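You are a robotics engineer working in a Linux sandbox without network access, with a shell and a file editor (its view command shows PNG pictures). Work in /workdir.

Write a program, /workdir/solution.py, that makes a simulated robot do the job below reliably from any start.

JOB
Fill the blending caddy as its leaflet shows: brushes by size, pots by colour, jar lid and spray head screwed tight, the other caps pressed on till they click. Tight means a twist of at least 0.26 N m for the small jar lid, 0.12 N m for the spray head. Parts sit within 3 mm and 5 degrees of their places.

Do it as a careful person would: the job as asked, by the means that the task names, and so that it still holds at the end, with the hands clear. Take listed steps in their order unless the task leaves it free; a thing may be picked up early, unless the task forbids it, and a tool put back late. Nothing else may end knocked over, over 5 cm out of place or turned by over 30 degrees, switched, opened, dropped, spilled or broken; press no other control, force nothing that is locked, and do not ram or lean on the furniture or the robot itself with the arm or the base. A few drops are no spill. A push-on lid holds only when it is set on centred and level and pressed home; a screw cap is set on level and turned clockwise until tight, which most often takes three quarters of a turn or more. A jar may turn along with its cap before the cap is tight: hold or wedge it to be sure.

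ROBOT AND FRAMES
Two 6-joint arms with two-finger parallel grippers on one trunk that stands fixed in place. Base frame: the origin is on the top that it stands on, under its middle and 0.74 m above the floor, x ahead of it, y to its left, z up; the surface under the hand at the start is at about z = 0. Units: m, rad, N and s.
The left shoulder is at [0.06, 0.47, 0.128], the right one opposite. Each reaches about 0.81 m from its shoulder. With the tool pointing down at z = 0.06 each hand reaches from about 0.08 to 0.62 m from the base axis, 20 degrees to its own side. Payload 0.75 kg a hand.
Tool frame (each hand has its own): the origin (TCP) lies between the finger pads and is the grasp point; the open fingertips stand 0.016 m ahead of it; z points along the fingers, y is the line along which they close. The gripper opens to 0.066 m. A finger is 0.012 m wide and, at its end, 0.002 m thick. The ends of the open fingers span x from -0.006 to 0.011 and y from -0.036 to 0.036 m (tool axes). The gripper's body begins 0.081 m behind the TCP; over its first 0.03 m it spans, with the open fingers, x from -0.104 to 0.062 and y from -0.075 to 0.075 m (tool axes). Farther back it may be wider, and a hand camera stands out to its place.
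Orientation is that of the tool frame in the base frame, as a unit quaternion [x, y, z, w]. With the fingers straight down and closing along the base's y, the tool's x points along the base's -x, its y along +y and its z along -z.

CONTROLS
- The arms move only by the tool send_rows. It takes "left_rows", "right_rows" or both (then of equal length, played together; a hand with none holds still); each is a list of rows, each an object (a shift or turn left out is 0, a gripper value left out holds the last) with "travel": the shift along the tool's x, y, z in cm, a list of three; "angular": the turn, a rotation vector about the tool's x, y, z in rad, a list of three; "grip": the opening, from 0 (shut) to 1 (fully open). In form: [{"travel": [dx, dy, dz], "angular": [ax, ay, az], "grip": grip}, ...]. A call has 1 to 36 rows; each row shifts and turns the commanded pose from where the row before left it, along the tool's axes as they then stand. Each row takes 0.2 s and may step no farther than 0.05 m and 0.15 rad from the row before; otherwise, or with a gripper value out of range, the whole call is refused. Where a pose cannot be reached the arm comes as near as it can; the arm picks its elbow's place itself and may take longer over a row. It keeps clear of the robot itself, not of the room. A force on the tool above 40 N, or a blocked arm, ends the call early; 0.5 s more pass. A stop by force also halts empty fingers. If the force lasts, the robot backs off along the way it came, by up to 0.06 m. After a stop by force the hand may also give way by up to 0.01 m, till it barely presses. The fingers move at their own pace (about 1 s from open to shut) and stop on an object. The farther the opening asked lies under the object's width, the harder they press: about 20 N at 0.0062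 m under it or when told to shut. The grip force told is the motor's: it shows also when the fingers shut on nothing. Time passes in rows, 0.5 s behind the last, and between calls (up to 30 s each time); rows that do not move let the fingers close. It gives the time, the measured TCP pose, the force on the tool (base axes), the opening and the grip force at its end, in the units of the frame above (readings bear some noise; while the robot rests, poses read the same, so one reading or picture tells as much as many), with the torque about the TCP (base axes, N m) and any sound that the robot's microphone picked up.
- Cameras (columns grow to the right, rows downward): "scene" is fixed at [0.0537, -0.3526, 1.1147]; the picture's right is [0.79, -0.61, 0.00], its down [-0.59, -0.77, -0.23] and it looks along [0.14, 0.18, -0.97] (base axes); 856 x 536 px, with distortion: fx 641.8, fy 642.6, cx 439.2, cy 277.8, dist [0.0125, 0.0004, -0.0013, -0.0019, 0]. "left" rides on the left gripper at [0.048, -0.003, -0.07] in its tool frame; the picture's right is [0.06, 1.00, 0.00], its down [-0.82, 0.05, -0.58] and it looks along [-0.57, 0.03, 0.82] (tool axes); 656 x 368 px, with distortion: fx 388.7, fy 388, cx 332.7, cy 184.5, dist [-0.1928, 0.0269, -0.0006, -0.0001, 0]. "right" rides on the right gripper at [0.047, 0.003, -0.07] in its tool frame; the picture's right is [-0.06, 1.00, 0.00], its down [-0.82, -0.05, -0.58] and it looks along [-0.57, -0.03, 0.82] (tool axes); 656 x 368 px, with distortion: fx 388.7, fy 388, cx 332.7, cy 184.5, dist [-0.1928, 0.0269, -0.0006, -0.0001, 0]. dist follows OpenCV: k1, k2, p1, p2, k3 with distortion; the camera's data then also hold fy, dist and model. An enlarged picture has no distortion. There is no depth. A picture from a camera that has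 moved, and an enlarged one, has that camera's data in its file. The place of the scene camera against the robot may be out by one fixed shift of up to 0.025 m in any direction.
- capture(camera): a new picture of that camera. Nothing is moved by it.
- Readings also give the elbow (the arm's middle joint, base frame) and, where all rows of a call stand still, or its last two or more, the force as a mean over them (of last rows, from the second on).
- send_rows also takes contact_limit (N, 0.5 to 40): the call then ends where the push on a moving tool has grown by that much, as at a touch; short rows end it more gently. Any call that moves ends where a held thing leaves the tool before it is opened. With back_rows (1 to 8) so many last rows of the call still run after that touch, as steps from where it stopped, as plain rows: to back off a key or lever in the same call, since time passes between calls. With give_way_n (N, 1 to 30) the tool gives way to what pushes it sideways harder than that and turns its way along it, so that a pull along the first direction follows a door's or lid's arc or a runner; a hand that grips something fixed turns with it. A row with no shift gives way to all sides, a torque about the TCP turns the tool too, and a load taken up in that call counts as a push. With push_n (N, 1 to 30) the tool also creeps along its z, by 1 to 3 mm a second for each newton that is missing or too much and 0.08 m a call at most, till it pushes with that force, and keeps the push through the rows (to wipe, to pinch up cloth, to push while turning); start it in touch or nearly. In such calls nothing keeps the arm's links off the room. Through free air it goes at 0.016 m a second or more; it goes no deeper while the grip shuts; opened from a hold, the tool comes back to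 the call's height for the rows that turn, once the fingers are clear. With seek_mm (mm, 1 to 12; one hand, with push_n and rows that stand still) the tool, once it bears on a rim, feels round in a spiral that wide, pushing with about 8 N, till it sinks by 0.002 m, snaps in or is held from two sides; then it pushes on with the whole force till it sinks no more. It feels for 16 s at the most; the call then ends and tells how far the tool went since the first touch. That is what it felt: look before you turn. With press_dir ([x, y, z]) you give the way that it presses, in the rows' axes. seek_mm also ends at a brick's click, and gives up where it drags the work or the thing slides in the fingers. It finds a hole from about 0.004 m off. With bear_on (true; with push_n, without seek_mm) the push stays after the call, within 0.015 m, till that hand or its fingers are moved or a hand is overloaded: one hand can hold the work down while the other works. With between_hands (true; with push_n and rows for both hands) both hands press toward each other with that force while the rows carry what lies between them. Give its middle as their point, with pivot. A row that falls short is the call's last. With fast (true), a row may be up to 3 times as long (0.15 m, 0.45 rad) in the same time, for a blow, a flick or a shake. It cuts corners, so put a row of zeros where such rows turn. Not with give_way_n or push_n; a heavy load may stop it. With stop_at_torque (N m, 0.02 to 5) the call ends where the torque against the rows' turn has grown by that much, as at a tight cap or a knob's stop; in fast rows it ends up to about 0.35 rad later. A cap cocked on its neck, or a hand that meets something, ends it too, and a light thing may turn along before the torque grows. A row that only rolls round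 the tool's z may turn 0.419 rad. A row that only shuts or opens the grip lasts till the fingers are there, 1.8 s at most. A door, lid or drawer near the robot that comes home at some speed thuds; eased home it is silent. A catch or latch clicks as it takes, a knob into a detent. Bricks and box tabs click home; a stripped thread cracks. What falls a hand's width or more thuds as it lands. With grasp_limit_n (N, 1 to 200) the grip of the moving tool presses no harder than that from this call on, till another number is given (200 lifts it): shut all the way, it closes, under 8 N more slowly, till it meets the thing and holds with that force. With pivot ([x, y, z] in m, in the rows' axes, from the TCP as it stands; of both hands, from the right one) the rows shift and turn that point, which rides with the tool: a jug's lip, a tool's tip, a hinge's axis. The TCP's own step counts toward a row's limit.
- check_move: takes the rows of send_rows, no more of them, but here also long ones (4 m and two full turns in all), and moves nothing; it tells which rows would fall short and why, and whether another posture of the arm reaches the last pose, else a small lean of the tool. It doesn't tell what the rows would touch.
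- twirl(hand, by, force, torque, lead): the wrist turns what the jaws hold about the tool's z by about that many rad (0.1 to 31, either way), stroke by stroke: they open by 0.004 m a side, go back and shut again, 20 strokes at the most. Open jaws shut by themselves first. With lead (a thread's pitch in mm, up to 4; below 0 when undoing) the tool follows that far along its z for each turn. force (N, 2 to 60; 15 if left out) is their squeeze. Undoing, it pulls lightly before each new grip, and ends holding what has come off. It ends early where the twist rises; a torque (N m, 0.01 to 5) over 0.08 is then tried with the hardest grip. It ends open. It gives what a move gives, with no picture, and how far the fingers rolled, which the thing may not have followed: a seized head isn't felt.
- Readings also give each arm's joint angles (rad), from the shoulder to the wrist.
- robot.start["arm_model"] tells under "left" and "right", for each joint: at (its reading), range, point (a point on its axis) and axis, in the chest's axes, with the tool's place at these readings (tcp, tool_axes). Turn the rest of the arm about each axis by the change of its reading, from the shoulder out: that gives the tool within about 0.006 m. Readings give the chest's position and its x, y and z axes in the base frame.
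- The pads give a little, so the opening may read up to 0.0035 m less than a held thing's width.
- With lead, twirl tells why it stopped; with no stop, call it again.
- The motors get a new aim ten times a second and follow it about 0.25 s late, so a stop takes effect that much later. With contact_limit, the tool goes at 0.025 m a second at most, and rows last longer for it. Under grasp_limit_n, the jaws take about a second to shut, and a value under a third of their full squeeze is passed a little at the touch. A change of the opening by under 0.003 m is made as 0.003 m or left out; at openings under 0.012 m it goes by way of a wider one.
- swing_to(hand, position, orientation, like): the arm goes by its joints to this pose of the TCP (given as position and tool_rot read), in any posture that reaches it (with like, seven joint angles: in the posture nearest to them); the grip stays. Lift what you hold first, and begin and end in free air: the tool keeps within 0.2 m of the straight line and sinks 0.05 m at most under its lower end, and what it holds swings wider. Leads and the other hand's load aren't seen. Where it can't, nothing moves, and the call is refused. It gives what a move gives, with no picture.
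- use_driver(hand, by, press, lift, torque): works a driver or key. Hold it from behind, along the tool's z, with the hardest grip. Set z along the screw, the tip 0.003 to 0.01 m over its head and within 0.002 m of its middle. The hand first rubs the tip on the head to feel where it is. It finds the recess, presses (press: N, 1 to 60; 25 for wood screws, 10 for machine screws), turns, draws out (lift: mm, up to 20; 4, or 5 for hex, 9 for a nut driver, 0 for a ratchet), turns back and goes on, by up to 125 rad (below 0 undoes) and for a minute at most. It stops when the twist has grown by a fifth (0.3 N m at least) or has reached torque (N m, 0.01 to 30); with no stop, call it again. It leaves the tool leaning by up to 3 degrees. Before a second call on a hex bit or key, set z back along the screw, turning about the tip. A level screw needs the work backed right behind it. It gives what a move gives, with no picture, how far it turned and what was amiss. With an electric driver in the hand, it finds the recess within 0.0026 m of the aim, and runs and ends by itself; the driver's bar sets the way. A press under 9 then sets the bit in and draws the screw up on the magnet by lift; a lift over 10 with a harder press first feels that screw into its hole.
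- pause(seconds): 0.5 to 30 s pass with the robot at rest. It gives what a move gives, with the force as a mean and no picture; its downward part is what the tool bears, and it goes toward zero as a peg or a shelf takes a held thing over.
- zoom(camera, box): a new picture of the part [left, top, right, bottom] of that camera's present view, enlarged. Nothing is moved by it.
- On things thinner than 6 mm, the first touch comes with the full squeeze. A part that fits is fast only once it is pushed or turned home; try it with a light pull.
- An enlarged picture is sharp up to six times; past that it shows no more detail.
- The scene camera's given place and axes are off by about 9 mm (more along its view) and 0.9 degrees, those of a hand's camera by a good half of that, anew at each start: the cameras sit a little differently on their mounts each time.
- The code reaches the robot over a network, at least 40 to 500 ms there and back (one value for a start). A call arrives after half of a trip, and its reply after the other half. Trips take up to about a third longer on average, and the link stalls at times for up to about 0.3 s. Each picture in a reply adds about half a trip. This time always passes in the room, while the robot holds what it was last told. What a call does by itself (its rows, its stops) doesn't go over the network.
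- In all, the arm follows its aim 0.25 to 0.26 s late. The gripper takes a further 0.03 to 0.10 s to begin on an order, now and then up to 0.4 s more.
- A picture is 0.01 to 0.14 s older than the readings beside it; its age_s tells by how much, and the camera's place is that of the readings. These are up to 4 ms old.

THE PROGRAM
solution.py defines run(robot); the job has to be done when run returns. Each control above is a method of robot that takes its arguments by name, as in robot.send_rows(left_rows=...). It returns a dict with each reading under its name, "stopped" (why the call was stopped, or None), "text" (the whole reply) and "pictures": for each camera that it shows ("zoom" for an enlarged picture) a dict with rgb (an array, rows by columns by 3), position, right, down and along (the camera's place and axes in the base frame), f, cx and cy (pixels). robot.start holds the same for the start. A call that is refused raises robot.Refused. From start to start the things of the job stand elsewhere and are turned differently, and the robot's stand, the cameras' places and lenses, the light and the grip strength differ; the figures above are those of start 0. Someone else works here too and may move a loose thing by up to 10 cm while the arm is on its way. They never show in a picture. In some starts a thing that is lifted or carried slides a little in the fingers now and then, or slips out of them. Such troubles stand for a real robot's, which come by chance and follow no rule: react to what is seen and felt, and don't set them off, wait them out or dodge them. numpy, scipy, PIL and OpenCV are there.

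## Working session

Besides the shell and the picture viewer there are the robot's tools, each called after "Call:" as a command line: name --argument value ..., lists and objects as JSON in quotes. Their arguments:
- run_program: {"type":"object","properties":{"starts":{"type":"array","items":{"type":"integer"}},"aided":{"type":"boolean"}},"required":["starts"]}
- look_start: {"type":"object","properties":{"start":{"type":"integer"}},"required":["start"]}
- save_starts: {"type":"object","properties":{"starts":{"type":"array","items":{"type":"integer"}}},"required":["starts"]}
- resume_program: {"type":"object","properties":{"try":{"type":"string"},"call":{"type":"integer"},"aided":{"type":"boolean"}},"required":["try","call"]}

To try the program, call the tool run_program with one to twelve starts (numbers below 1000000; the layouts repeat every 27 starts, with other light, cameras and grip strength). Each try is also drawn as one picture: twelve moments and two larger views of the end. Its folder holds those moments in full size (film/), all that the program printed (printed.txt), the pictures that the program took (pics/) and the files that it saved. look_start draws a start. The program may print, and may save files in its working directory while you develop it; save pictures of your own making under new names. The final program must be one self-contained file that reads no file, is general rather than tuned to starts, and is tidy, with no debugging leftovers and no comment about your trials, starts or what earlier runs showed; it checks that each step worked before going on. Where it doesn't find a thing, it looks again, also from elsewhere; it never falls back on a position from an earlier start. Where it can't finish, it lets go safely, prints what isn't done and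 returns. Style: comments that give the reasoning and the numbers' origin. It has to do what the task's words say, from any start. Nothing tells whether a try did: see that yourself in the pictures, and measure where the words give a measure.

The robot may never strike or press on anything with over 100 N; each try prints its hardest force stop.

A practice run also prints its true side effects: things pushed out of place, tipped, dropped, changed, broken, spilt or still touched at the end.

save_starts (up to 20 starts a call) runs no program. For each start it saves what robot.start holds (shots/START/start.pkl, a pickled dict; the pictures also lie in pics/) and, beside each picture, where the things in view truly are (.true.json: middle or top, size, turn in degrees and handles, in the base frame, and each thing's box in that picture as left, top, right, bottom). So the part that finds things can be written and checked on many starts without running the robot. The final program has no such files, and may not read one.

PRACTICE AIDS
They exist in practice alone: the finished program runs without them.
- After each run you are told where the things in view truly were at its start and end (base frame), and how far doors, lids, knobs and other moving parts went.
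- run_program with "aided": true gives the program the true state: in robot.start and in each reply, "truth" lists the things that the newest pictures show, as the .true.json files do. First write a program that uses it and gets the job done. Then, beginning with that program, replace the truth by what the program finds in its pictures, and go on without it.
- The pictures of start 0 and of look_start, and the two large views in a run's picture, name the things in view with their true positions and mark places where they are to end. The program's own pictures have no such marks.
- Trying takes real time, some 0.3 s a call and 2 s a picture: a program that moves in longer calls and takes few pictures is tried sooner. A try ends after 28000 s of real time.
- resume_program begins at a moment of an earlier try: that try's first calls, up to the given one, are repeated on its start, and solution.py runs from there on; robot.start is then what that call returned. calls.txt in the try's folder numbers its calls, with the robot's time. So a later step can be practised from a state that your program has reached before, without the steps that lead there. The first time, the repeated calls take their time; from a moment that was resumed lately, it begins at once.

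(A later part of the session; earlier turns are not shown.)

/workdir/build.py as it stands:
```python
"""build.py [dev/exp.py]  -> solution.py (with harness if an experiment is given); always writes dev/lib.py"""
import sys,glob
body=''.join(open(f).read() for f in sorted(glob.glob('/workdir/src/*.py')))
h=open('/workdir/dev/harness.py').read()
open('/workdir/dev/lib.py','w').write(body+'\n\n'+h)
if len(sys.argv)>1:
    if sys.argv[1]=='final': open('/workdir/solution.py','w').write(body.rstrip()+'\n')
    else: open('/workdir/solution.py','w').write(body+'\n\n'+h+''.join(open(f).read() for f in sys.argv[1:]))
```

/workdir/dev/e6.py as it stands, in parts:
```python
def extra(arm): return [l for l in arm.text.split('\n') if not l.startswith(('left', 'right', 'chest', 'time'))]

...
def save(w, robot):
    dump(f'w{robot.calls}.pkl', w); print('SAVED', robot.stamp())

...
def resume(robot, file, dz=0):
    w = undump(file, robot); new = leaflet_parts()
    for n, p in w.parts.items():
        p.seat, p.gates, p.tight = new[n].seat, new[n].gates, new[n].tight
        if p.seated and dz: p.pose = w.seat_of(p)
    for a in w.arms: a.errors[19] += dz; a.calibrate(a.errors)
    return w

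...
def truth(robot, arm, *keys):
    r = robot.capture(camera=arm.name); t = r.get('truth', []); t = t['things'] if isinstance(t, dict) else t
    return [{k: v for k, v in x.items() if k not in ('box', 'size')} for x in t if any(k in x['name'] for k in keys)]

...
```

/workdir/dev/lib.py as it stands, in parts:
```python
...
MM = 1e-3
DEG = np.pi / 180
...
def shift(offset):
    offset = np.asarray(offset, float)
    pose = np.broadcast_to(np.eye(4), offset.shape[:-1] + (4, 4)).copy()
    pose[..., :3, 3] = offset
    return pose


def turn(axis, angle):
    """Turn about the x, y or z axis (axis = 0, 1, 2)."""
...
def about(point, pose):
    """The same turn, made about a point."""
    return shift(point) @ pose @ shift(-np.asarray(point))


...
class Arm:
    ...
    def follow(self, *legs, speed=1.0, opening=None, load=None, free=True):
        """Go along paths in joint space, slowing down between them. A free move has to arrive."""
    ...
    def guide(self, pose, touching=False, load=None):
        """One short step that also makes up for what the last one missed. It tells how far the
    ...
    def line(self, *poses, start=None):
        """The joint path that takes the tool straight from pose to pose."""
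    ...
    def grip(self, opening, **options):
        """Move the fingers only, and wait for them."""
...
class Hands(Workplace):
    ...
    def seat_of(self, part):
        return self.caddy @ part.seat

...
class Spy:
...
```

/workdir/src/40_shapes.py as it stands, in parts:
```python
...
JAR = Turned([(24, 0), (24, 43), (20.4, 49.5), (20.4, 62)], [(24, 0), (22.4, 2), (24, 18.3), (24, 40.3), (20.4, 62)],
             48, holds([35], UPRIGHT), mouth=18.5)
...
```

```bash
cd /workdir && tail -n +13 runs/029_start0/printed.txt | grep -v "   at " | cut -c1-400
```

```text
  [2] pick jar lid: 83/100 moved [-0.6 -1.2 -1.8] turned [-0.  -0.  -0.1]
   closed 0.0475 [0.5906 0.5822 0.4193]
  [3] held jar lid : 74/87 moved [-1.4  0.3  1.2] turned [0.2 1.6 0.1]
  [4] caddy : 19/22 moved [-0.2  0.6 -0. ] turned [ 0.   0.  -0.2]
   rests at 10.8 74.0 []
SAVED [c459 p4 sim 881 real 51 wait 48]
arc -65.0 59.99999999999999
[{'name': 'small retarder jar', 'centre': [0.297, -0.17, 0.043], 'yaw': -156.0, 'tilt': 0, 'foot_top_z': [0.012, 0.074]}]
   20: z 70.0 xy [-1.6 -1.8] F [ 0.8 -6.3  1.2] M [ 0.06 -0.1   0.21] q6 -0.13 lag [-0.7  0.6  0.1] open 0.0475 []
   40: z 67.9 xy [ 0.3 -0. ] F [-1.  -5.6  2.4] M [ 0.13 -0.13  0.2 ] q6 -0.08 lag [-0.1  0.5  0.5] open 0.0475 []
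   60: z 67.8 xy [0.8 0.2] F [-3.2 -8.3  5.7] M [ 0.07 -0.03  0.18] q6 -0.12 lag [0.2 0.4 0.4] open 0.0475 []
   65: z 67.8 xy [0.7 0.4] F [-2.7 -8.4  7. ] M [ 0.05 -0.02  0.2 ] q6 -0.15 lag [-0.   0.2  0.4] open 0.0475 []
[('der jar', [0.297, -0.171, 0.043], -163.0, 0)]
SAVED [c471 p6 sim 904 real 73 wait 70]
   85: z 67.5 xy [ 0.7 -1.1] F [-0.9 -5.5  7.9] M [0.14 0.06 0.1 ] q6 -0.01 lag [-0.1  0.3 -0.1] open 0.0477 []
   105: z 67.2 xy [ 0.5 -0.5] F [-0.9 -5.6  8.6] M [0.12 0.08 0.13] q6 -0.04 lag [-0.1  0.1  0.2] open 0.0477 []
   125: z 67.2 xy [0.6 0.2] F [-2.2 -5.9  8.3] M [ 0.11 -0.1   0.19] q6 -0.11 lag [-0.2  0.1  0.5] open 0.0477 []
   145: z 67.1 xy [0.7 0. ] F [ 0.1 -5.5  4.7] M [ 0.19 -0.24  0.25] q6 -0.08 lag [0.  0.2 0.2] open 0.0477 []
   165: z 66.7 xy [1.  0.2] F [-1.5 -7.   5.1] M [ 0.11 -0.18  0.23] q6 -0.09 lag [-0.1  0.1  0.3] open 0.0477 []
   185: z 66.7 xy [ 1.5 -0.1] F [-2.6 -7.   5.6] M [ 0.04 -0.2   0.21] q6 -0.08 lag [0.2 0.1 0.4] open 0.0477 []
   190: z 66.6 xy [ 1.6 -0.1] F [-2.  -6.2  6.3] M [ 0.06 -0.21  0.18] q6 -0.04 lag [ 0.3 -0.   0.4] open 0.0477 []
[('der jar', [0.297, -0.17, 0.043], -176.0, 0)]
SAVED [c485 p7 sim 934 real 101 wait 98]
   210: z 66.5 xy [ 1.1 -0.8] F [-1.2 -5.8  7.9] M [0.08 0.04 0.07] q6 -0.02 lag [-0.1  0.2  0. ] open 0.0475 []
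   230: z 66.2 xy [ 1.4 -0.5] F [-1.4 -5.1  7.1] M [0.06 0.16 0.13] q6 -0.05 lag [-0.1  0.   0.5] open 0.0475 []
   250: z 66.0 xy [ 1.6 -0.2] F [-1.7 -6.3  7.5] M [ 0.04 -0.02  0.2 ] q6 -0.15 lag [-0.1  0.3  0.6] open 0.0475 []
   270: z 66.0 xy [ 1.3 -0. ] F [-1.1 -5.9  7.6] M [ 0.08 -0.09  0.17] q6 -0.09 lag [-0.2  0.   0.5] open 0.0475 []
   290: z 65.6 xy [ 1.1 -0.1] F [-1.3 -7.5  5.9] M [ 0.12 -0.1   0.18] q6 -0.07 lag [-0.1  0.2  0.4] open 0.0475 []
   310: z 65.7 xy [ 1.2 -0.1] F [-3.3 -6.9  6. ] M [ 0.05 -0.08  0.21] q6 -0.13 lag [-0.   0.1  0.5] open 0.0475 []
   315: z 65.6 xy [ 1.3 -0.1] F [-3.9 -8.2  7.1] M [ 0.11 -0.07  0.2 ] q6 -0.12 lag [0.  0.3 0.5] open 0.0475 []
[('der jar', [0.297, -0.17, 0.043], 171.0, 0)]
SAVED [c499 p8 sim 966 real 131 wait 127]
   335: z 66.2 xy [0.6 0.2] F [-3.7 -5.9  7.8] M [ 0.16 -0.1   0.09] q6 -0.05 lag [0.1 0.1 0.4] open 0.0475 []
   355: z 65.9 xy [0.9 0.3] F [ 0.  -3.7  6.3] M [0.18 0.03 0.12] q6 -0.01 lag [0.1 0.1 0.2] open 0.0475 []
   375: z 65.6 xy [1.  0.4] F [-0.8 -3.9  7.7] M [ 0.02 -0.02  0.04] q6 -0.02 lag [-0.  -0.1 -0. ] open 0.0475 []
   395: z 65.5 xy [1.2 0.4] F [-1.3 -6.1  5.9] M [ 0.15 -0.12  0.22] q6 -0.09 lag [-0.2  0.1  0.4] open 0.0475 []
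   415: z 65.3 xy [1.3 0.5] F [-2.6 -6.4  7.1] M [ 0.03 -0.07  0.24] q6 -0.17 lag [ 0.1 -0.1  0.6] open 0.0475 []
   435: z 65.5 xy [1.5 0.6] F [-4.  -7.8  7.1] M [ 0.01 -0.16  0.2 ] q6 -0.10 lag [0.  0.3 0.3] open 0.0475 []
   440: z 65.4 xy [1.4 0.6] F [-3.1 -6.7  5.8] M [ 0.06 -0.09  0.21] q6 -0.12 lag [-0.1  0.   0.5] open 0.0475 []
[('der jar', [0.297, -0.17, 0.043], 120.0, 0)]
SAVED [c513 p9 sim 997 real 163 wait 159]
   460: z 63.6 xy [ 1.2 -1.8] F [-1.8 -5.2  5.5] M [0.14 0.03 0.09] q6 -0.01 lag [-0.2  0.3  0.2] open 0.0473 []
   480: z 63.5 xy [1.1 0.1] F [-2.4 -5.9  8.8] M [0.16 0.15 0.15] q6 -0.03 lag [-0.2  0.1  0.3] open 0.0473 []
   500: z 63.5 xy [0.5 0.9] F [-2.2 -6.6  8.2] M [ 0.07 -0.06  0.26] q6 -0.19 lag [ 0.  -0.1  0.4] open 0.0473 []
   520: z 63.5 xy [0.7 0.6] F [-2.1 -7.   8.4] M [ 0.03 -0.21  0.21] q6 -0.13 lag [0.1 0.1 0.8] open 0.0473 []
   540: z 63.6 xy [0.9 0.7] F [-2.4 -5.7  5.8] M [ 0.11 -0.09  0.18] q6 -0.08 lag [-0.1  0.1  0.7] open 0.0473 []
   560: z 63.4 xy [1.6 0.9] F [-2.8 -7.6  6.1] M [ 0.06 -0.13  0.26] q6 -0.15 lag [ 0.1 -0.2  0.3] open 0.0473 []
   565: z 63.4 xy [1.8 1. ] F [-3.2 -7.9  6.2] M [-0.01 -0.14  0.18] q6 -0.09 lag [ 0.2 -0.   0.4] open 0.0473 []
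[('der jar', [0.297, -0.171, 0.043], -4.0, 0)]
SAVED [c527 p10 sim 1028 real 193 wait 189]
   585: z 63.8 xy [ 2.  -0.3] F [-0.8 -5.   8.8] M [0.12 0.04 0.11] q6 -0.03 lag [ 0.2 -0.  -0.1] open 0.0473 []
   605: z 63.8 xy [ 1.7 -0.1] F [-0.7 -5.1  6.2] M [ 0.24 -0.06  0.15] q6 -0.02 lag [-0.   0.2  0.1] open 0.0473 []
   625: z 63.8 xy [1.6 0. ] F [-0.9 -5.7  6.9] M [ 0.11 -0.08  0.24] q6 -0.15 lag [ 0.  -0.2  0.5] open 0.0473 []
   645: z 63.8 xy [1.6 0.4] F [-0.3 -6.1  6.5] M [ 0.16 -0.17  0.25] q6 -0.11 lag [-0.   0.   0.3] open 0.0473 []
   665: z 63.6 xy [ 1.8 -0.2] F [-1.7 -7.2  6.5] M [ 0.07 -0.12  0.22] q6 -0.12 lag [-0.  -0.1  0.4] open 0.0473 []
   685: z 63.7 xy [ 1.6 -0. ] F [-3.5 -8.   6.8] M [ 0.01 -0.08  0.16] q6 -0.10 lag [ 0.  -0.1  0.6] open 0.0473 []
   690: z 63.6 xy [ 1.6 -0. ] F [-3.9 -7.7  6.4] M [ 0.09 -0.09  0.23] q6 -0.13 lag [-0.1  0.   0.4] open 0.0473 []
[('der jar', [0.297, -0.17, 0.043], -128.0, 0)]
SAVED [c541 p11 sim 1059 real 221 wait 217]
SAVED [c541 p11 sim 1059 real 221 wait 217]
```

```bash
cd /workdir
cat > dev/e7.py <<'EOF'
def run(robot):
    robot = Spy(robot, 541); w = resume(robot, '/workdir/runs/029_start0/w541.pkl'); P = w.parts
    try:
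        arm = w.right; part = arm.held
        base = arm.tool; centre = np.r_[w.seat_of(part)[:2, 3], 0]
        base = shift(np.r_[centre[:2] - (base @ arm.grasp)[:2, 3], 0]) @ base
        def pose(a, dz=0): return shift(dz * Z) @ about(centre, turn(2, a * DEG)) @ base
        def stroke(load, tag):
            out = []
            for a in (-30, -40, -50, -60, -70, -80):
                arm.follow(arm.line(pose(a + 5), pose(a)), speed=.6, load=load, free=False); T = arm.tool
                out.append(np.r_[arm.force, arm.moment, arm.moment @ T[:3, 2], (T - pose(a))[:3, 3] * 1e3])
            print(tag, extra(arm)); print(np.array(out)[[1, 3, 5]].round(2)); print('mean', np.mean(out[1:], 0).round(2))
            arm.follow(arm.line(pose(-79.5)), free=False)
        def back():
            arm.grip(part.shape.width + 10 * MM); print([(x['centre'], x['yaw'], x['tilt']) for x in truth(robot, arm, 'jar', 'caddy')])
            arm.follow(arm.line(*[pose(a) for a in range(-75, -21, 5)])); arm.guide(pose(-20)); arm.guide(pose(-20))
        arm.grip(part.shape.width + 10 * MM); arm.follow(arm.line(*[pose(a) for a in range(-5, -21, -5)]))
        stroke(None, 'free'); back()
        for press, side in ((25, 0), (40, 0), (35, 10)):
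            arm.grip(0); stroke(np.r_[side * w.caddy[:2, 1], -press, 0, 0, 0], (press, side)); back()
    except Exception: traceback.print_exc()
    save(w, robot)
EOF
python3 build.py dev/e6.py dev/e7.py
```

```text
(no output)
```

Call:
resume_program --try "029_start0" --call 541 --aided true

```text
start 0: the program ran to its end; ended at 1154 s after 53 calls; force stops 0; side effects: none; picture: runs/030_start0/film.png
truly, at the start (base frame, m): blending caddy middle [0.295, -0.17, 0.045], turned -90.0 degrees; white paint pot middle [0.265, 0.032, 0.022], turned -83.0 degrees; teal paint pot middle [0.208, 0.104, 0.022], turned -146.0 degrees; blue paint pot middle [0.17, 0.043, 0.022], turned -89.0 degrees; purple paint pot middle [0.282, 0.102, 0.022], turned -91.0 degrees; small mist bottle middle [0.459, 0.052, 0.037], turned -173.0 degrees; small retarder jar middle [0.407, 0.203, 0.031], turned -96.0 degrees; rinse cup middle [0.477, -0.259, 0.033], turned -83.0 degrees; brush bridge middle [0.345, -0.355, 0.005], turned 0.0 degrees; white blending brush middle [0.343, -0.514, 0.018], turned 88.0 degrees; green blending brush middle [0.348, -0.411, 0.019], turned 88.0 degrees; blue blending brush middle [0.341, -0.621, 0.02], turned 88.0 degrees; red blending brush middle [0.351, -0.465, 0.021], turned 88.0 degrees; black blending brush middle [0.349, -0.569, 0.021], turned 88.0 degrees; white pot lid middle [0.309, 0.18, 0.006], turned -82.0 degrees; teal pot lid middle [0.357, 0.02, 0.006], turned -90.0 degrees
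truly, at the end (base frame, m): blending caddy middle [0.295, -0.17, 0.045], turned -90.0 degrees; white paint pot middle [0.265, 0.032, 0.022], turned -83.0 degrees; teal paint pot middle [0.208, 0.104, 0.022], turned -146.0 degrees; blue paint pot middle [0.17, 0.043, 0.022], turned -89.0 degrees; purple paint pot middle [0.282, 0.102, 0.022], turned -91.0 degrees; small mist bottle middle [0.298, -0.081, 0.049], turned 112.0 degrees; small retarder jar middle [0.298, -0.17, 0.043], turned 66.0 degrees; rinse cup middle [0.298, -0.26, 0.045], turned -23.0 degrees; brush bridge middle [0.37, -0.17, 0.079], turned -90.0 degrees; white blending brush middle [0.368, -0.076, 0.116], turned 90.0 degrees; green blending brush middle [0.369, -0.112, 0.117], turned 90.0 degrees; blue blending brush middle [0.369, -0.157, 0.119], turned 89.0 degrees; red blending brush middle [0.37, -0.206, 0.122], turned 91.0 degrees; black blending brush middle [0.366, -0.259, 0.124], turned 90.0 degrees; white pot lid middle [0.309, 0.18, 0.006], turned -82.0 degrees; teal pot lid middle [0.357, 0.02, 0.006], turned -90.0 degrees
free []
[[-3.1  -7.   -0.2   0.08  0.02  0.03  0.02  1.55  0.86  0.65]
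 [-3.1  -8.3  -1.    0.1   0.09  0.06  0.    1.29  0.66  0.07]
 [-1.6  -8.8   0.    0.03 -0.06  0.19 -0.14  1.6   0.82  0.01]]
mean [-2.64 -7.88 -0.16  0.06  0.02  0.11 -0.06  1.47  0.85  0.14]
[([0.295, -0.17, 0.045], -90.0, 0), ([0.297, -0.17, 0.043], -128.0, 0)]
(25, 0) []
[[-2.3  -6.6  18.2   0.34  0.09  0.21 -0.   -0.48 -0.38 -1.03]
 [-1.8  -5.5  17.    0.28 -0.08  0.29 -0.1  -0.15  0.6  -0.99]
 [-1.7  -7.6  16.3   0.21 -0.15  0.31 -0.14  0.21  0.22 -0.97]]
mean [-1.56 -6.18 16.9   0.26 -0.05  0.25 -0.07 -0.2   0.24 -0.99]
[([0.295, -0.17, 0.045], -90.0, 0), ([0.297, -0.17, 0.043], 179.0, 0)]
(40, 0) []
[[-2.8  -8.6  28.9   0.29  0.04  0.29 -0.1   1.11 -1.71 -1.01]
 [-3.3  -8.1  28.    0.04 -0.01  0.28 -0.22  0.71 -1.71 -1.11]
 [-1.3  -8.4  27.    0.06 -0.13  0.42 -0.31  0.3  -0.89 -2.14]]
mean [-2.14 -8.04 28.18  0.13  0.    0.3  -0.19  0.7  -1.44 -1.43]
[([0.295, -0.17, 0.045], -90.0, 0), ([0.297, -0.17, 0.043], 125.0, 0)]
(35, 10) []
[[-4.6  -6.9  22.9   0.4   0.17  0.27 -0.01  2.14 -0.58 -0.47]
 [-3.   -6.4  22.3   0.15  0.16  0.22 -0.11  2.11 -0.39 -0.83]
 [-5.2  -7.8  22.7  -0.06 -0.03  0.31 -0.29  2.34 -0.62 -0.89]]
mean [-4.26 -6.62 22.56  0.17  0.05  0.26 -0.13  2.24 -0.42 -0.7 ]
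[([0.295, -0.17, 0.045], -90.0, 0), ([0.298, -0.17, 0.043], 66.0, 0)]
SAVED [c594 p4 sim 1154 real 74 wait 74]
```

```bash
cd /workdir; ls; wc -l src/*.py dev/*.py
```

```text
build.py
dev
pics
runs
shots
solution.py
src
start0
tmp
   112 src/10_head.py
   286 src/20_arm.py
   257 src/30_view.py
   254 src/40_shapes.py
   157 src/50_space.py
   102 src/60_find.py
   140 src/70_cell.py
   256 src/80_hands.py
    31 dev/e1.py
    10 dev/e2.py
    59 dev/e3.py
    31 dev/e4.py
    19 dev/e5.py
    69 dev/e6.py
    23 dev/e7.py
    98 dev/harness.py
  1664 dev/lib.py
    19 dev/s0.py
    16 dev/t_fake.py
  3603 total
```

```bash
cd /workdir; cat src/10_head.py src/20_arm.py
```

```text
"""Fill the blending caddy as its leaflet shows."""
import contextlib
import itertools

import cv2
import numpy as np
from scipy.optimize import least_squares
from scipy.spatial.transform import Rotation

MM = 1e-3
DEG = np.pi / 180
X, Y, Z = np.eye(3)


class Trouble(Exception):
    """A step did not work out; the text says what was seen or felt."""


# ------------------------------------------------------------------------------------------------
# Poses are 4 x 4 matrices. Nearly everything takes stacks of them, so that many are tried at once.
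# ------------------------------------------------------------------------------------------------

def shift(offset):
    offset = np.asarray(offset, float)
    pose = np.broadcast_to(np.eye(4), offset.shape[:-1] + (4, 4)).copy()
    pose[..., :3, 3] = offset
    return pose


def turn(axis, angle):
    """Turn about the x, y or z axis (axis = 0, 1, 2)."""
    angle = np.asarray(angle, float)
    pose = shift(np.zeros(angle.shape + (3,)))
    a, b = (axis + 1) % 3, (axis + 2) % 3
    pose[..., a, a] = pose[..., b, b] = np.cos(angle)
    pose[..., b, a] = np.sin(angle)
    pose[..., a, b] = -np.sin(angle)
    return pose


def twist(vector):
    """Pose from a rotation vector followed by a shift (six numbers)."""
    vector = np.asarray(vector, float)
    pose = shift(vector[..., 3:])
    pose[..., :3, :3] = Rotation.from_rotvec(vector[..., :3].reshape(-1, 3)).as_matrix().reshape(
        vector.shape[:-1] + (3, 3))
    return pose


def untwist(pose):
    turns = Rotation.from_matrix(pose[..., :3, :3].reshape(-1, 3, 3)).as_rotvec()
    return np.concatenate([turns.reshape(pose.shape[:-2] + (3,)), pose[..., :3, 3]], -1)


def inverse(pose):
    back = np.zeros_like(pose)
    back[..., :3, :3] = np.swapaxes(pose[..., :3, :3], -1, -2)
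    back[..., :3, 3] = -(back[..., :3, :3] @ pose[..., :3, 3:])[..., 0]
    back[..., 3, 3] = 1
    return back


def moved(pose, points):
    """Points (n x 3) carried by one pose or by each of a stack."""
    return points @ np.swapaxes(pose[..., :3, :3], -1, -2) + pose[..., None, :3, 3]


def spot(pose, point):
    return pose[..., :3, :3] @ np.asarray(point, float) + pose[..., :3, 3]


def length(vector):
    return np.linalg.norm(vector, axis=-1)


def unit(vector):
    return vector / (length(vector)[..., None] + 1e-12)


def angle_between(a, b):
    return np.arctan2(length(np.cross(a, b)), np.sum(a * b, -1))


def swing(a, b):
    """The shortest turn that takes direction a to direction b."""
    vector = unit(np.cross(a, b)) * angle_between(a, b)[..., None]
    return twist(np.concatenate([vector, 0 * vector], -1))


def about(point, pose):
    """The same turn, made about a point."""
    return shift(point) @ pose @ shift(-np.asarray(point))


def heading(vector):
    return np.arctan2(vector[..., 1], vector[..., 0])


def wrapped(angle):
    return (angle + np.pi) % (2 * np.pi) - np.pi


def grid(*axes):
    """All combinations of the given values, one per row."""
    return np.stack(np.meshgrid(*axes, indexing='ij'), -1).reshape(-1, len(axes)).astype(float)


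def circle(count):
    angles = np.arange(count) * 2 * np.pi / count
    return np.c_[np.cos(angles), np.sin(angles), 0 * angles]


# ------------------------------------------------------------------------------------------------
# The arms
# ------------------------------------------------------------------------------------------------

# Link lengths and joint ranges of robot.start["arm_model"], for joint angles of zero with upper
# arm, forearm and hand all pointing up.
UPPER_ARM = np.array([0.05955, 0, 0.3])
FOREARM = 0.3
HAND = shift([0, 0, 0.1997]) @ twist([0, -0.0008, -0.0008, 0, 0, 0])
JOINT_LOW = np.array([-3.054, -1.815, 0.035, -3.054, 0.2, -3.054])  # wrist kept bent one way
JOINT_HIGH = np.array([3.054, 1.221, 3.106, 3.054, 2.199, 3.054])
JOINT_RESERVE = 0.05    # the command leads a joint by up to 0.04 rad and has to stay in range too
FULL_OPENING = 0.066

# Mass (kg), link number and centre of the moving links, as published for this make of arm.
LINK_MASSES = [(0.79, 1, [0.02, 0, 0.2]), (0.74, 3, [0, 0, 0.16]),
               (0.115, 4, [0, 0, 0.04]), (0.6, 5, [-0.012, 0, 0.11])]
# How far each joint gives way per N m, and how far friction lets it trail its command (rad; at
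# the shoulder more with the load). Measured by approaching poses from both sides.
GIVE = np.array([4.3, 2.7, 3.5, 11.5, 9.5, 38]) * 1e-3
FRICTION_LAG = np.array([4.5, 6, 7.3, 2.3, 2, 4.5]) * 1e-3
FRICTION_LAG_PER_LOAD = np.array([0, 0.85, 0, 0, 0, 0]) * 1e-3
MAX_ROWS = 36


def link_frames(angles):
    """The frame behind each of the six joints and that of the tool, from the shoulder."""
    waist = turn(2, angles[..., 0])
    upper = waist @ turn(1, angles[..., 1])
    elbow = upper @ shift(UPPER_ARM) @ turn(1, angles[..., 2])
    fore = elbow @ turn(2, angles[..., 3])
    wrist = fore @ shift(FOREARM * Z) @ turn(1, angles[..., 4])
    roll = wrist @ turn(2, angles[..., 5])
    return np.stack([waist, upper, elbow, fore, wrist, roll, roll @ HAND], -3)


def joint_axes(frames):
    """A point on each joint's axis, and the axis."""
    axes = [frames[..., joint, :3, axis] for joint, axis in enumerate((2, 1, 1, 2, 1, 2))]
    return frames[..., :6, :3, 3], np.stack(axes, -2)


def joint_torques(frames, point, force, moment=0 * Z):
    """What a force at a point and a moment amount to at each joint."""
    pivots, axes = joint_axes(frames)
    return np.sum(axes * (np.cross(point[..., None, :] - pivots, force) + moment), -1)


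def weight_torques(frames):
    return sum(joint_torques(frames, spot(frames[..., link, :, :], centre), -9.81 * mass * Z)
               * (np.arange(6) <= link) for mass, link, centre in LINK_MASSES)


def solve_angles(tool):
    """Joint angles, elbow up, for a tool pose from the shoulder; NaN where it is out of reach."""
    roll = tool @ inverse(HAND)
    wrist = roll[..., :3, 3]
    upper, kink = length(UPPER_ARM), np.arctan2(UPPER_ARM[0], UPPER_ARM[2])
    cosine = (length(wrist) ** 2 - upper ** 2 - FOREARM ** 2) / (2 * upper * FOREARM)
    bend = np.arccos(np.clip(cosine, -1, 1))
    waist = heading(wrist)
    shoulder = (np.arctan2(length(wrist[..., :2]), wrist[..., 2]) - kink
                - np.arctan2(FOREARM * np.sin(bend), upper + FOREARM * np.cos(bend)))
    rest = inverse(turn(2, waist) @ turn(1, shoulder + bend + kink)) @ roll
    angles = np.stack([waist, shoulder, bend + kink, heading(rest[..., :3, 2]),
                       np.arccos(np.clip(rest[..., 2, 2], -1, 1)),
                       np.arctan2(rest[..., 2, 1], -rest[..., 2, 0])], -1)
    # Nearly stretched (under 0.35 rad of bend), the arm can no longer be steered along its length.
    return np.where(bend[..., None] > 0.35, angles, np.nan)


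def span(a, b):
    """About how far the hand's outermost parts move between two postures, in metres."""
    return length((a - b) * [0.5, 0.5, 0.4, 0.22, 0.22, 0.11])


class Arm:
    """One arm, steered by its true joint angles.

    The motors' readings are off by constant angles, and the joints sag and trail their command.
    Calibration gives the first, and the second is added to every command. What is left is a
    scatter of about 0.5 mm at the end of each move, which only short, guided steps get below.
    """

    # Expected size of what calibration finds: joint offsets, flexing per N m at shoulder and
    # elbow, the camera on its mount (turn, shift) and the arm on the table (turn, shift).
    SPREAD = np.r_[[0.04] * 6, [0.001] * 2, [0.008] * 3, [0.006] * 3, [0.002] * 3, [0.003] * 3]

    def __init__(self, robot, name):
        self.robot, self.name = robot, name
        side = 1 if name == 'left' else -1
        self.shoulder = shift([0.06, 0.47 * side, 0.128])
        self.signs = np.array([-side, 1, 1, -side, 1, -side])    # the left arm is a mirror image
        self.held = None            # the part in the fingers
        self.hold = None            # the tool's pose in the part's frame, as it was meant to be
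        self.grasp = None           # the part's pose in the tool frame, as it was last seen
        self.sent = None            # the commanded pose, which the rows are relative to
        self.sides = np.zeros(6)    # the way each joint last moved
        self.trim = np.zeros(6)     # what the command lacked at the last fine move
        self.white = None           # the colour of the bare table in this arm's camera
        self.text = ''
        self.calibrate(np.zeros(len(self.SPREAD)))
        self.take_readings(robot.start)
        self.goal = self.angles
        self.lens = Lens(robot.start['pictures'][name])
        self.stated_mount = inverse(self.stated_tool(self.readings)) @ self.lens.pose

    # -- geometry --

    def calibrate(self, errors):
        self.errors = errors
        self.offsets = errors[:6]
        self.flex = np.r_[0, errors[6:8], 0, 0, 0]
        self.mount_error = twist(errors[8:14])
        self.base = self.shoulder @ twist(errors[14:20])

    def true_angles(self, readings):
        angles = readings + self.offsets
        return angles + self.flex * weight_torques(link_frames(angles))

    def tool_at(self, angles):
        return self.base @ link_frames(angles)[..., 6, :, :]

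    def stated_tool(self, readings):
        return self.shoulder @ link_frames(readings)[..., 6, :, :]

    def in_range(self, angles):
        readings = angles - self.offsets
        return np.all((readings > JOINT_LOW + JOINT_RESERVE) & (readings < JOINT_HIGH - JOINT_RESERVE), -1)

    def angles_for(self, tool):
        """True joint angles for true tool poses; NaN where the arm cannot take them."""
        angles = solve_angles(inverse(self.base) @ tool)
        angles = wrapped(angles - self.offsets) + self.offsets
        return np.where(self.in_range(angles)[..., None], angles, np.nan)

    @property
    def angles(self):
        return self.true_angles(self.readings)

    @property
    def tool(self):
        return self.tool_at(self.angles)

    @property
    def mount(self):
        return self.stated_mount @ self.mount_error

    # -- talking to the robot --

    def take_readings(self, reply):
        """Joint readings come in steps of 0.1 degree; the TCP's 0.1 mm steps sharpen them."""
        coarse = np.array(reply[self.name + '_joint angles'])[[0, 1, 3, 4, 5, 6]] * self.signs
        frames = self.shoulder @ link_frames(coarse)
        pivots, axes = joint_axes(frames)
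        lever = np.cross(axes, frames[6, :3, 3] - pivots).T
        miss = np.array(reply[self.name + '_position']) - frames[6, :3, 3]
        self.readings = coarse + lever.T @ np.linalg.solve(lever @ lever.T + 0.06 ** 2 * np.eye(3), miss)
        self.opening = reply[self.name + '_gripper_width']
        self.force = np.array(reply[self.name + '_ft_force'])
        self.moment = np.array(reply[self.name + '_moment'])

    def commands(self, path, sides, load=None):
        """Motor commands that bring the joints to these angles and let the tool bear a load."""
        frames = link_frames(path)
        weight = weight_torques(frames)
        torque = -weight
        if load is not None:
            torque = torque + joint_torques(frames, frames[..., 6, :3, 3], load[:3], load[3:])
        lag = sides * (FRICTION_LAG + FRICTION_LAG_PER_LOAD * abs(torque))
        return path - self.offsets - self.flex * weight + GIVE * torque + lag + self.trim

    def take_hold(self):
        """Command the pose that the arm is in. After a stop the commanded pose isn't known."""
        command = self.commands(self.angles, 0 * self.sides)
        pose = self.stated_tool(command)
        like = np.insert(command * self.signs, 2, 0)
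        try:
            reply = self.robot.swing_to(hand=self.name, position=pose[:3, 3].tolist(), like=like.tolist(),
                                        orientation=Rotation.from_matrix(pose[:3, :3]).as_quat().tolist())
        except self.robot.Refused as refusal:
            raise Trouble(f'the {self.name} arm takes no command: {refusal}')
        self.sent = pose
        self.take_readings(reply)

    def send(self, commands, grips=None, **options):
        """Send motor commands, one per row, in as many calls as it takes."""
        if self.sent is None:
            self.take_hold()
        rows, last = [], self.sent
        for index, pose in enumerate(self.stated_tool(commands)):
            step = untwist(inverse(last) @ pose)
            pieces = int(max(length(step[:3]) / 0.148, length(step[3:]) / 0.049)) + 1
            for piece in range(1, pieces + 1):
                part = untwist(inverse(twist(step * (piece - 1) / pieces)) @ twist(step * piece / pieces))
                rows.append({'travel': (part[3:] * 100).tolist(), 'angular': part[:3].tolist()})
                if grips is not None:
                    rows[-1]['grip'] = float(np.clip(grips[index] / FULL_OPENING, 0, 1))
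            last = pose
        for first in range(0, len(rows), MAX_ROWS):
            self.sent = None
            reply = self.robot.send_rows(**{self.name + '_rows': rows[first:first + MAX_ROWS]}, **options)
            self.take_readings(reply)
            self.text = reply['text']
            if reply['stopped']:
                raise Trouble(f'the {self.name} arm was stopped: {reply["stopped"]}')
        self.sent = last

    # -- moving --

    def timed(self, path, speed):
        """One set of angles per row along a path, starting and ending gently."""
        steps = untwist(inverse(self.tool_at(path[:-1])) @ self.tool_at(path[1:]))
        rows = np.max([length(steps[:, 3:]) / 0.035, length(steps[:, :3]) / 0.135,
                       abs(np.diff(path, axis=0)).max(1) / 0.16], 0) / speed
        along = np.r_[0, np.cumsum(rows + 1e-9)]
        count = int(np.ceil(along[-1] + min(2, along[-1])))
        pace = np.minimum(np.minimum(np.arange(1, count + 1), np.arange(count, 0, -1)), 3)
        marks = np.cumsum(pace) / pace.sum() * along[-1]
        return np.stack([np.interp(marks, along, column) for column in path.T], 1)

    def follow(self, *legs, speed=1.0, opening=None, load=None, free=True):
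        """Go along paths in joint space, slowing down between them. A free move has to arrive."""
        anchor = self.angles
        path = np.vstack([self.timed(leg, speed) for leg in legs])
        self.trim = self.trim * np.exp(-span(anchor, path[-1]) / 0.1)
        sides = []
        for angles in path:
            going = abs(angles - anchor) > 0.003    # less than that is within the scatter
            self.sides = np.where(going, np.sign(angles - anchor), self.sides)
            anchor = np.where(going, angles, anchor)
            sides.append(self.sides)
        self.goal = path[-1]
        self.send(self.commands(path, np.array(sides), load), None if opening is None else [opening] * len(path))
        if free and span(self.angles, self.goal) > 0.015:
            self.sent = None
            raise Trouble(f'the {self.name} arm fell short by {span(self.angles, self.goal):.3f} m')

    def guide(self, pose, touching=False, load=None):
        """One short step that also makes up for what the last one missed. It tells how far the
        tool stays above the pose. Where it may touch something, height is not made up for."""
        now, aim = self.angles, self.tool_at(self.goal)
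        if touching:
            aim[2, 3] = self.tool[2, 3]
        aim, goal = self.angles_for(np.array([aim, pose]))
        if np.isnan([aim, goal]).any():
            raise Trouble(f'the {self.name} arm is at the end of its reach')
        # Gain and ramp were tuned on the arm: they leave about 0.5 mm after four steps.
        self.trim = self.trim + 0.45 * (aim - now)
        self.sides = np.clip((goal - now) / 0.002, -1, 1)
        self.goal = goal
        self.send(self.commands(goal[None], self.sides, load))
        return self.tool[2, 3] - pose[2, 3]

    def ease(self, angles):
        """1 for postures well within the arm's ranges, down to 0 where it is hard to steer."""
        readings = angles - self.offsets
        spare = np.minimum(readings - JOINT_LOW, JOINT_HIGH - readings) - [0, 0, 0.5, 0, 0, 0]
        return np.clip(spare / [0.3, 0.3, 0.5, 0.3, 0.35, 0.3], 0, 1).min(-1)

    def line(self, *poses, start=None):
        """The joint path that takes the tool straight from pose to pose."""
        start = self.angles if start is None else start
        tools, last = [], self.tool_at(start)
        for pose in poses:
            step = untwist(inverse(last) @ pose)
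            count = int(max(length(step[:3]) / 0.03, length(step[3:]) / 0.006)) + 1
            tools.append(last @ twist(np.arange(1, count + 1)[:, None] / count * step))
            last = pose
        path = np.vstack([start, self.angles_for(np.concatenate(tools))])
        if not abs(np.diff(path, axis=0)).max() < 0.35:
            raise Trouble(f'the {self.name} arm cannot go straight there')
        return path

    def grip(self, opening, **options):
        """Move the fingers only, and wait for them."""
        if self.sent is None:
            self.take_hold()
        row = {'grip': float(np.clip(opening / FULL_OPENING, 0, 1))}
        reply = self.robot.send_rows(**{self.name + '_rows': [row]}, **options)
        self.take_readings(reply)
        self.text = reply['text']
        if reply['stopped']:
            self.sent = None
```

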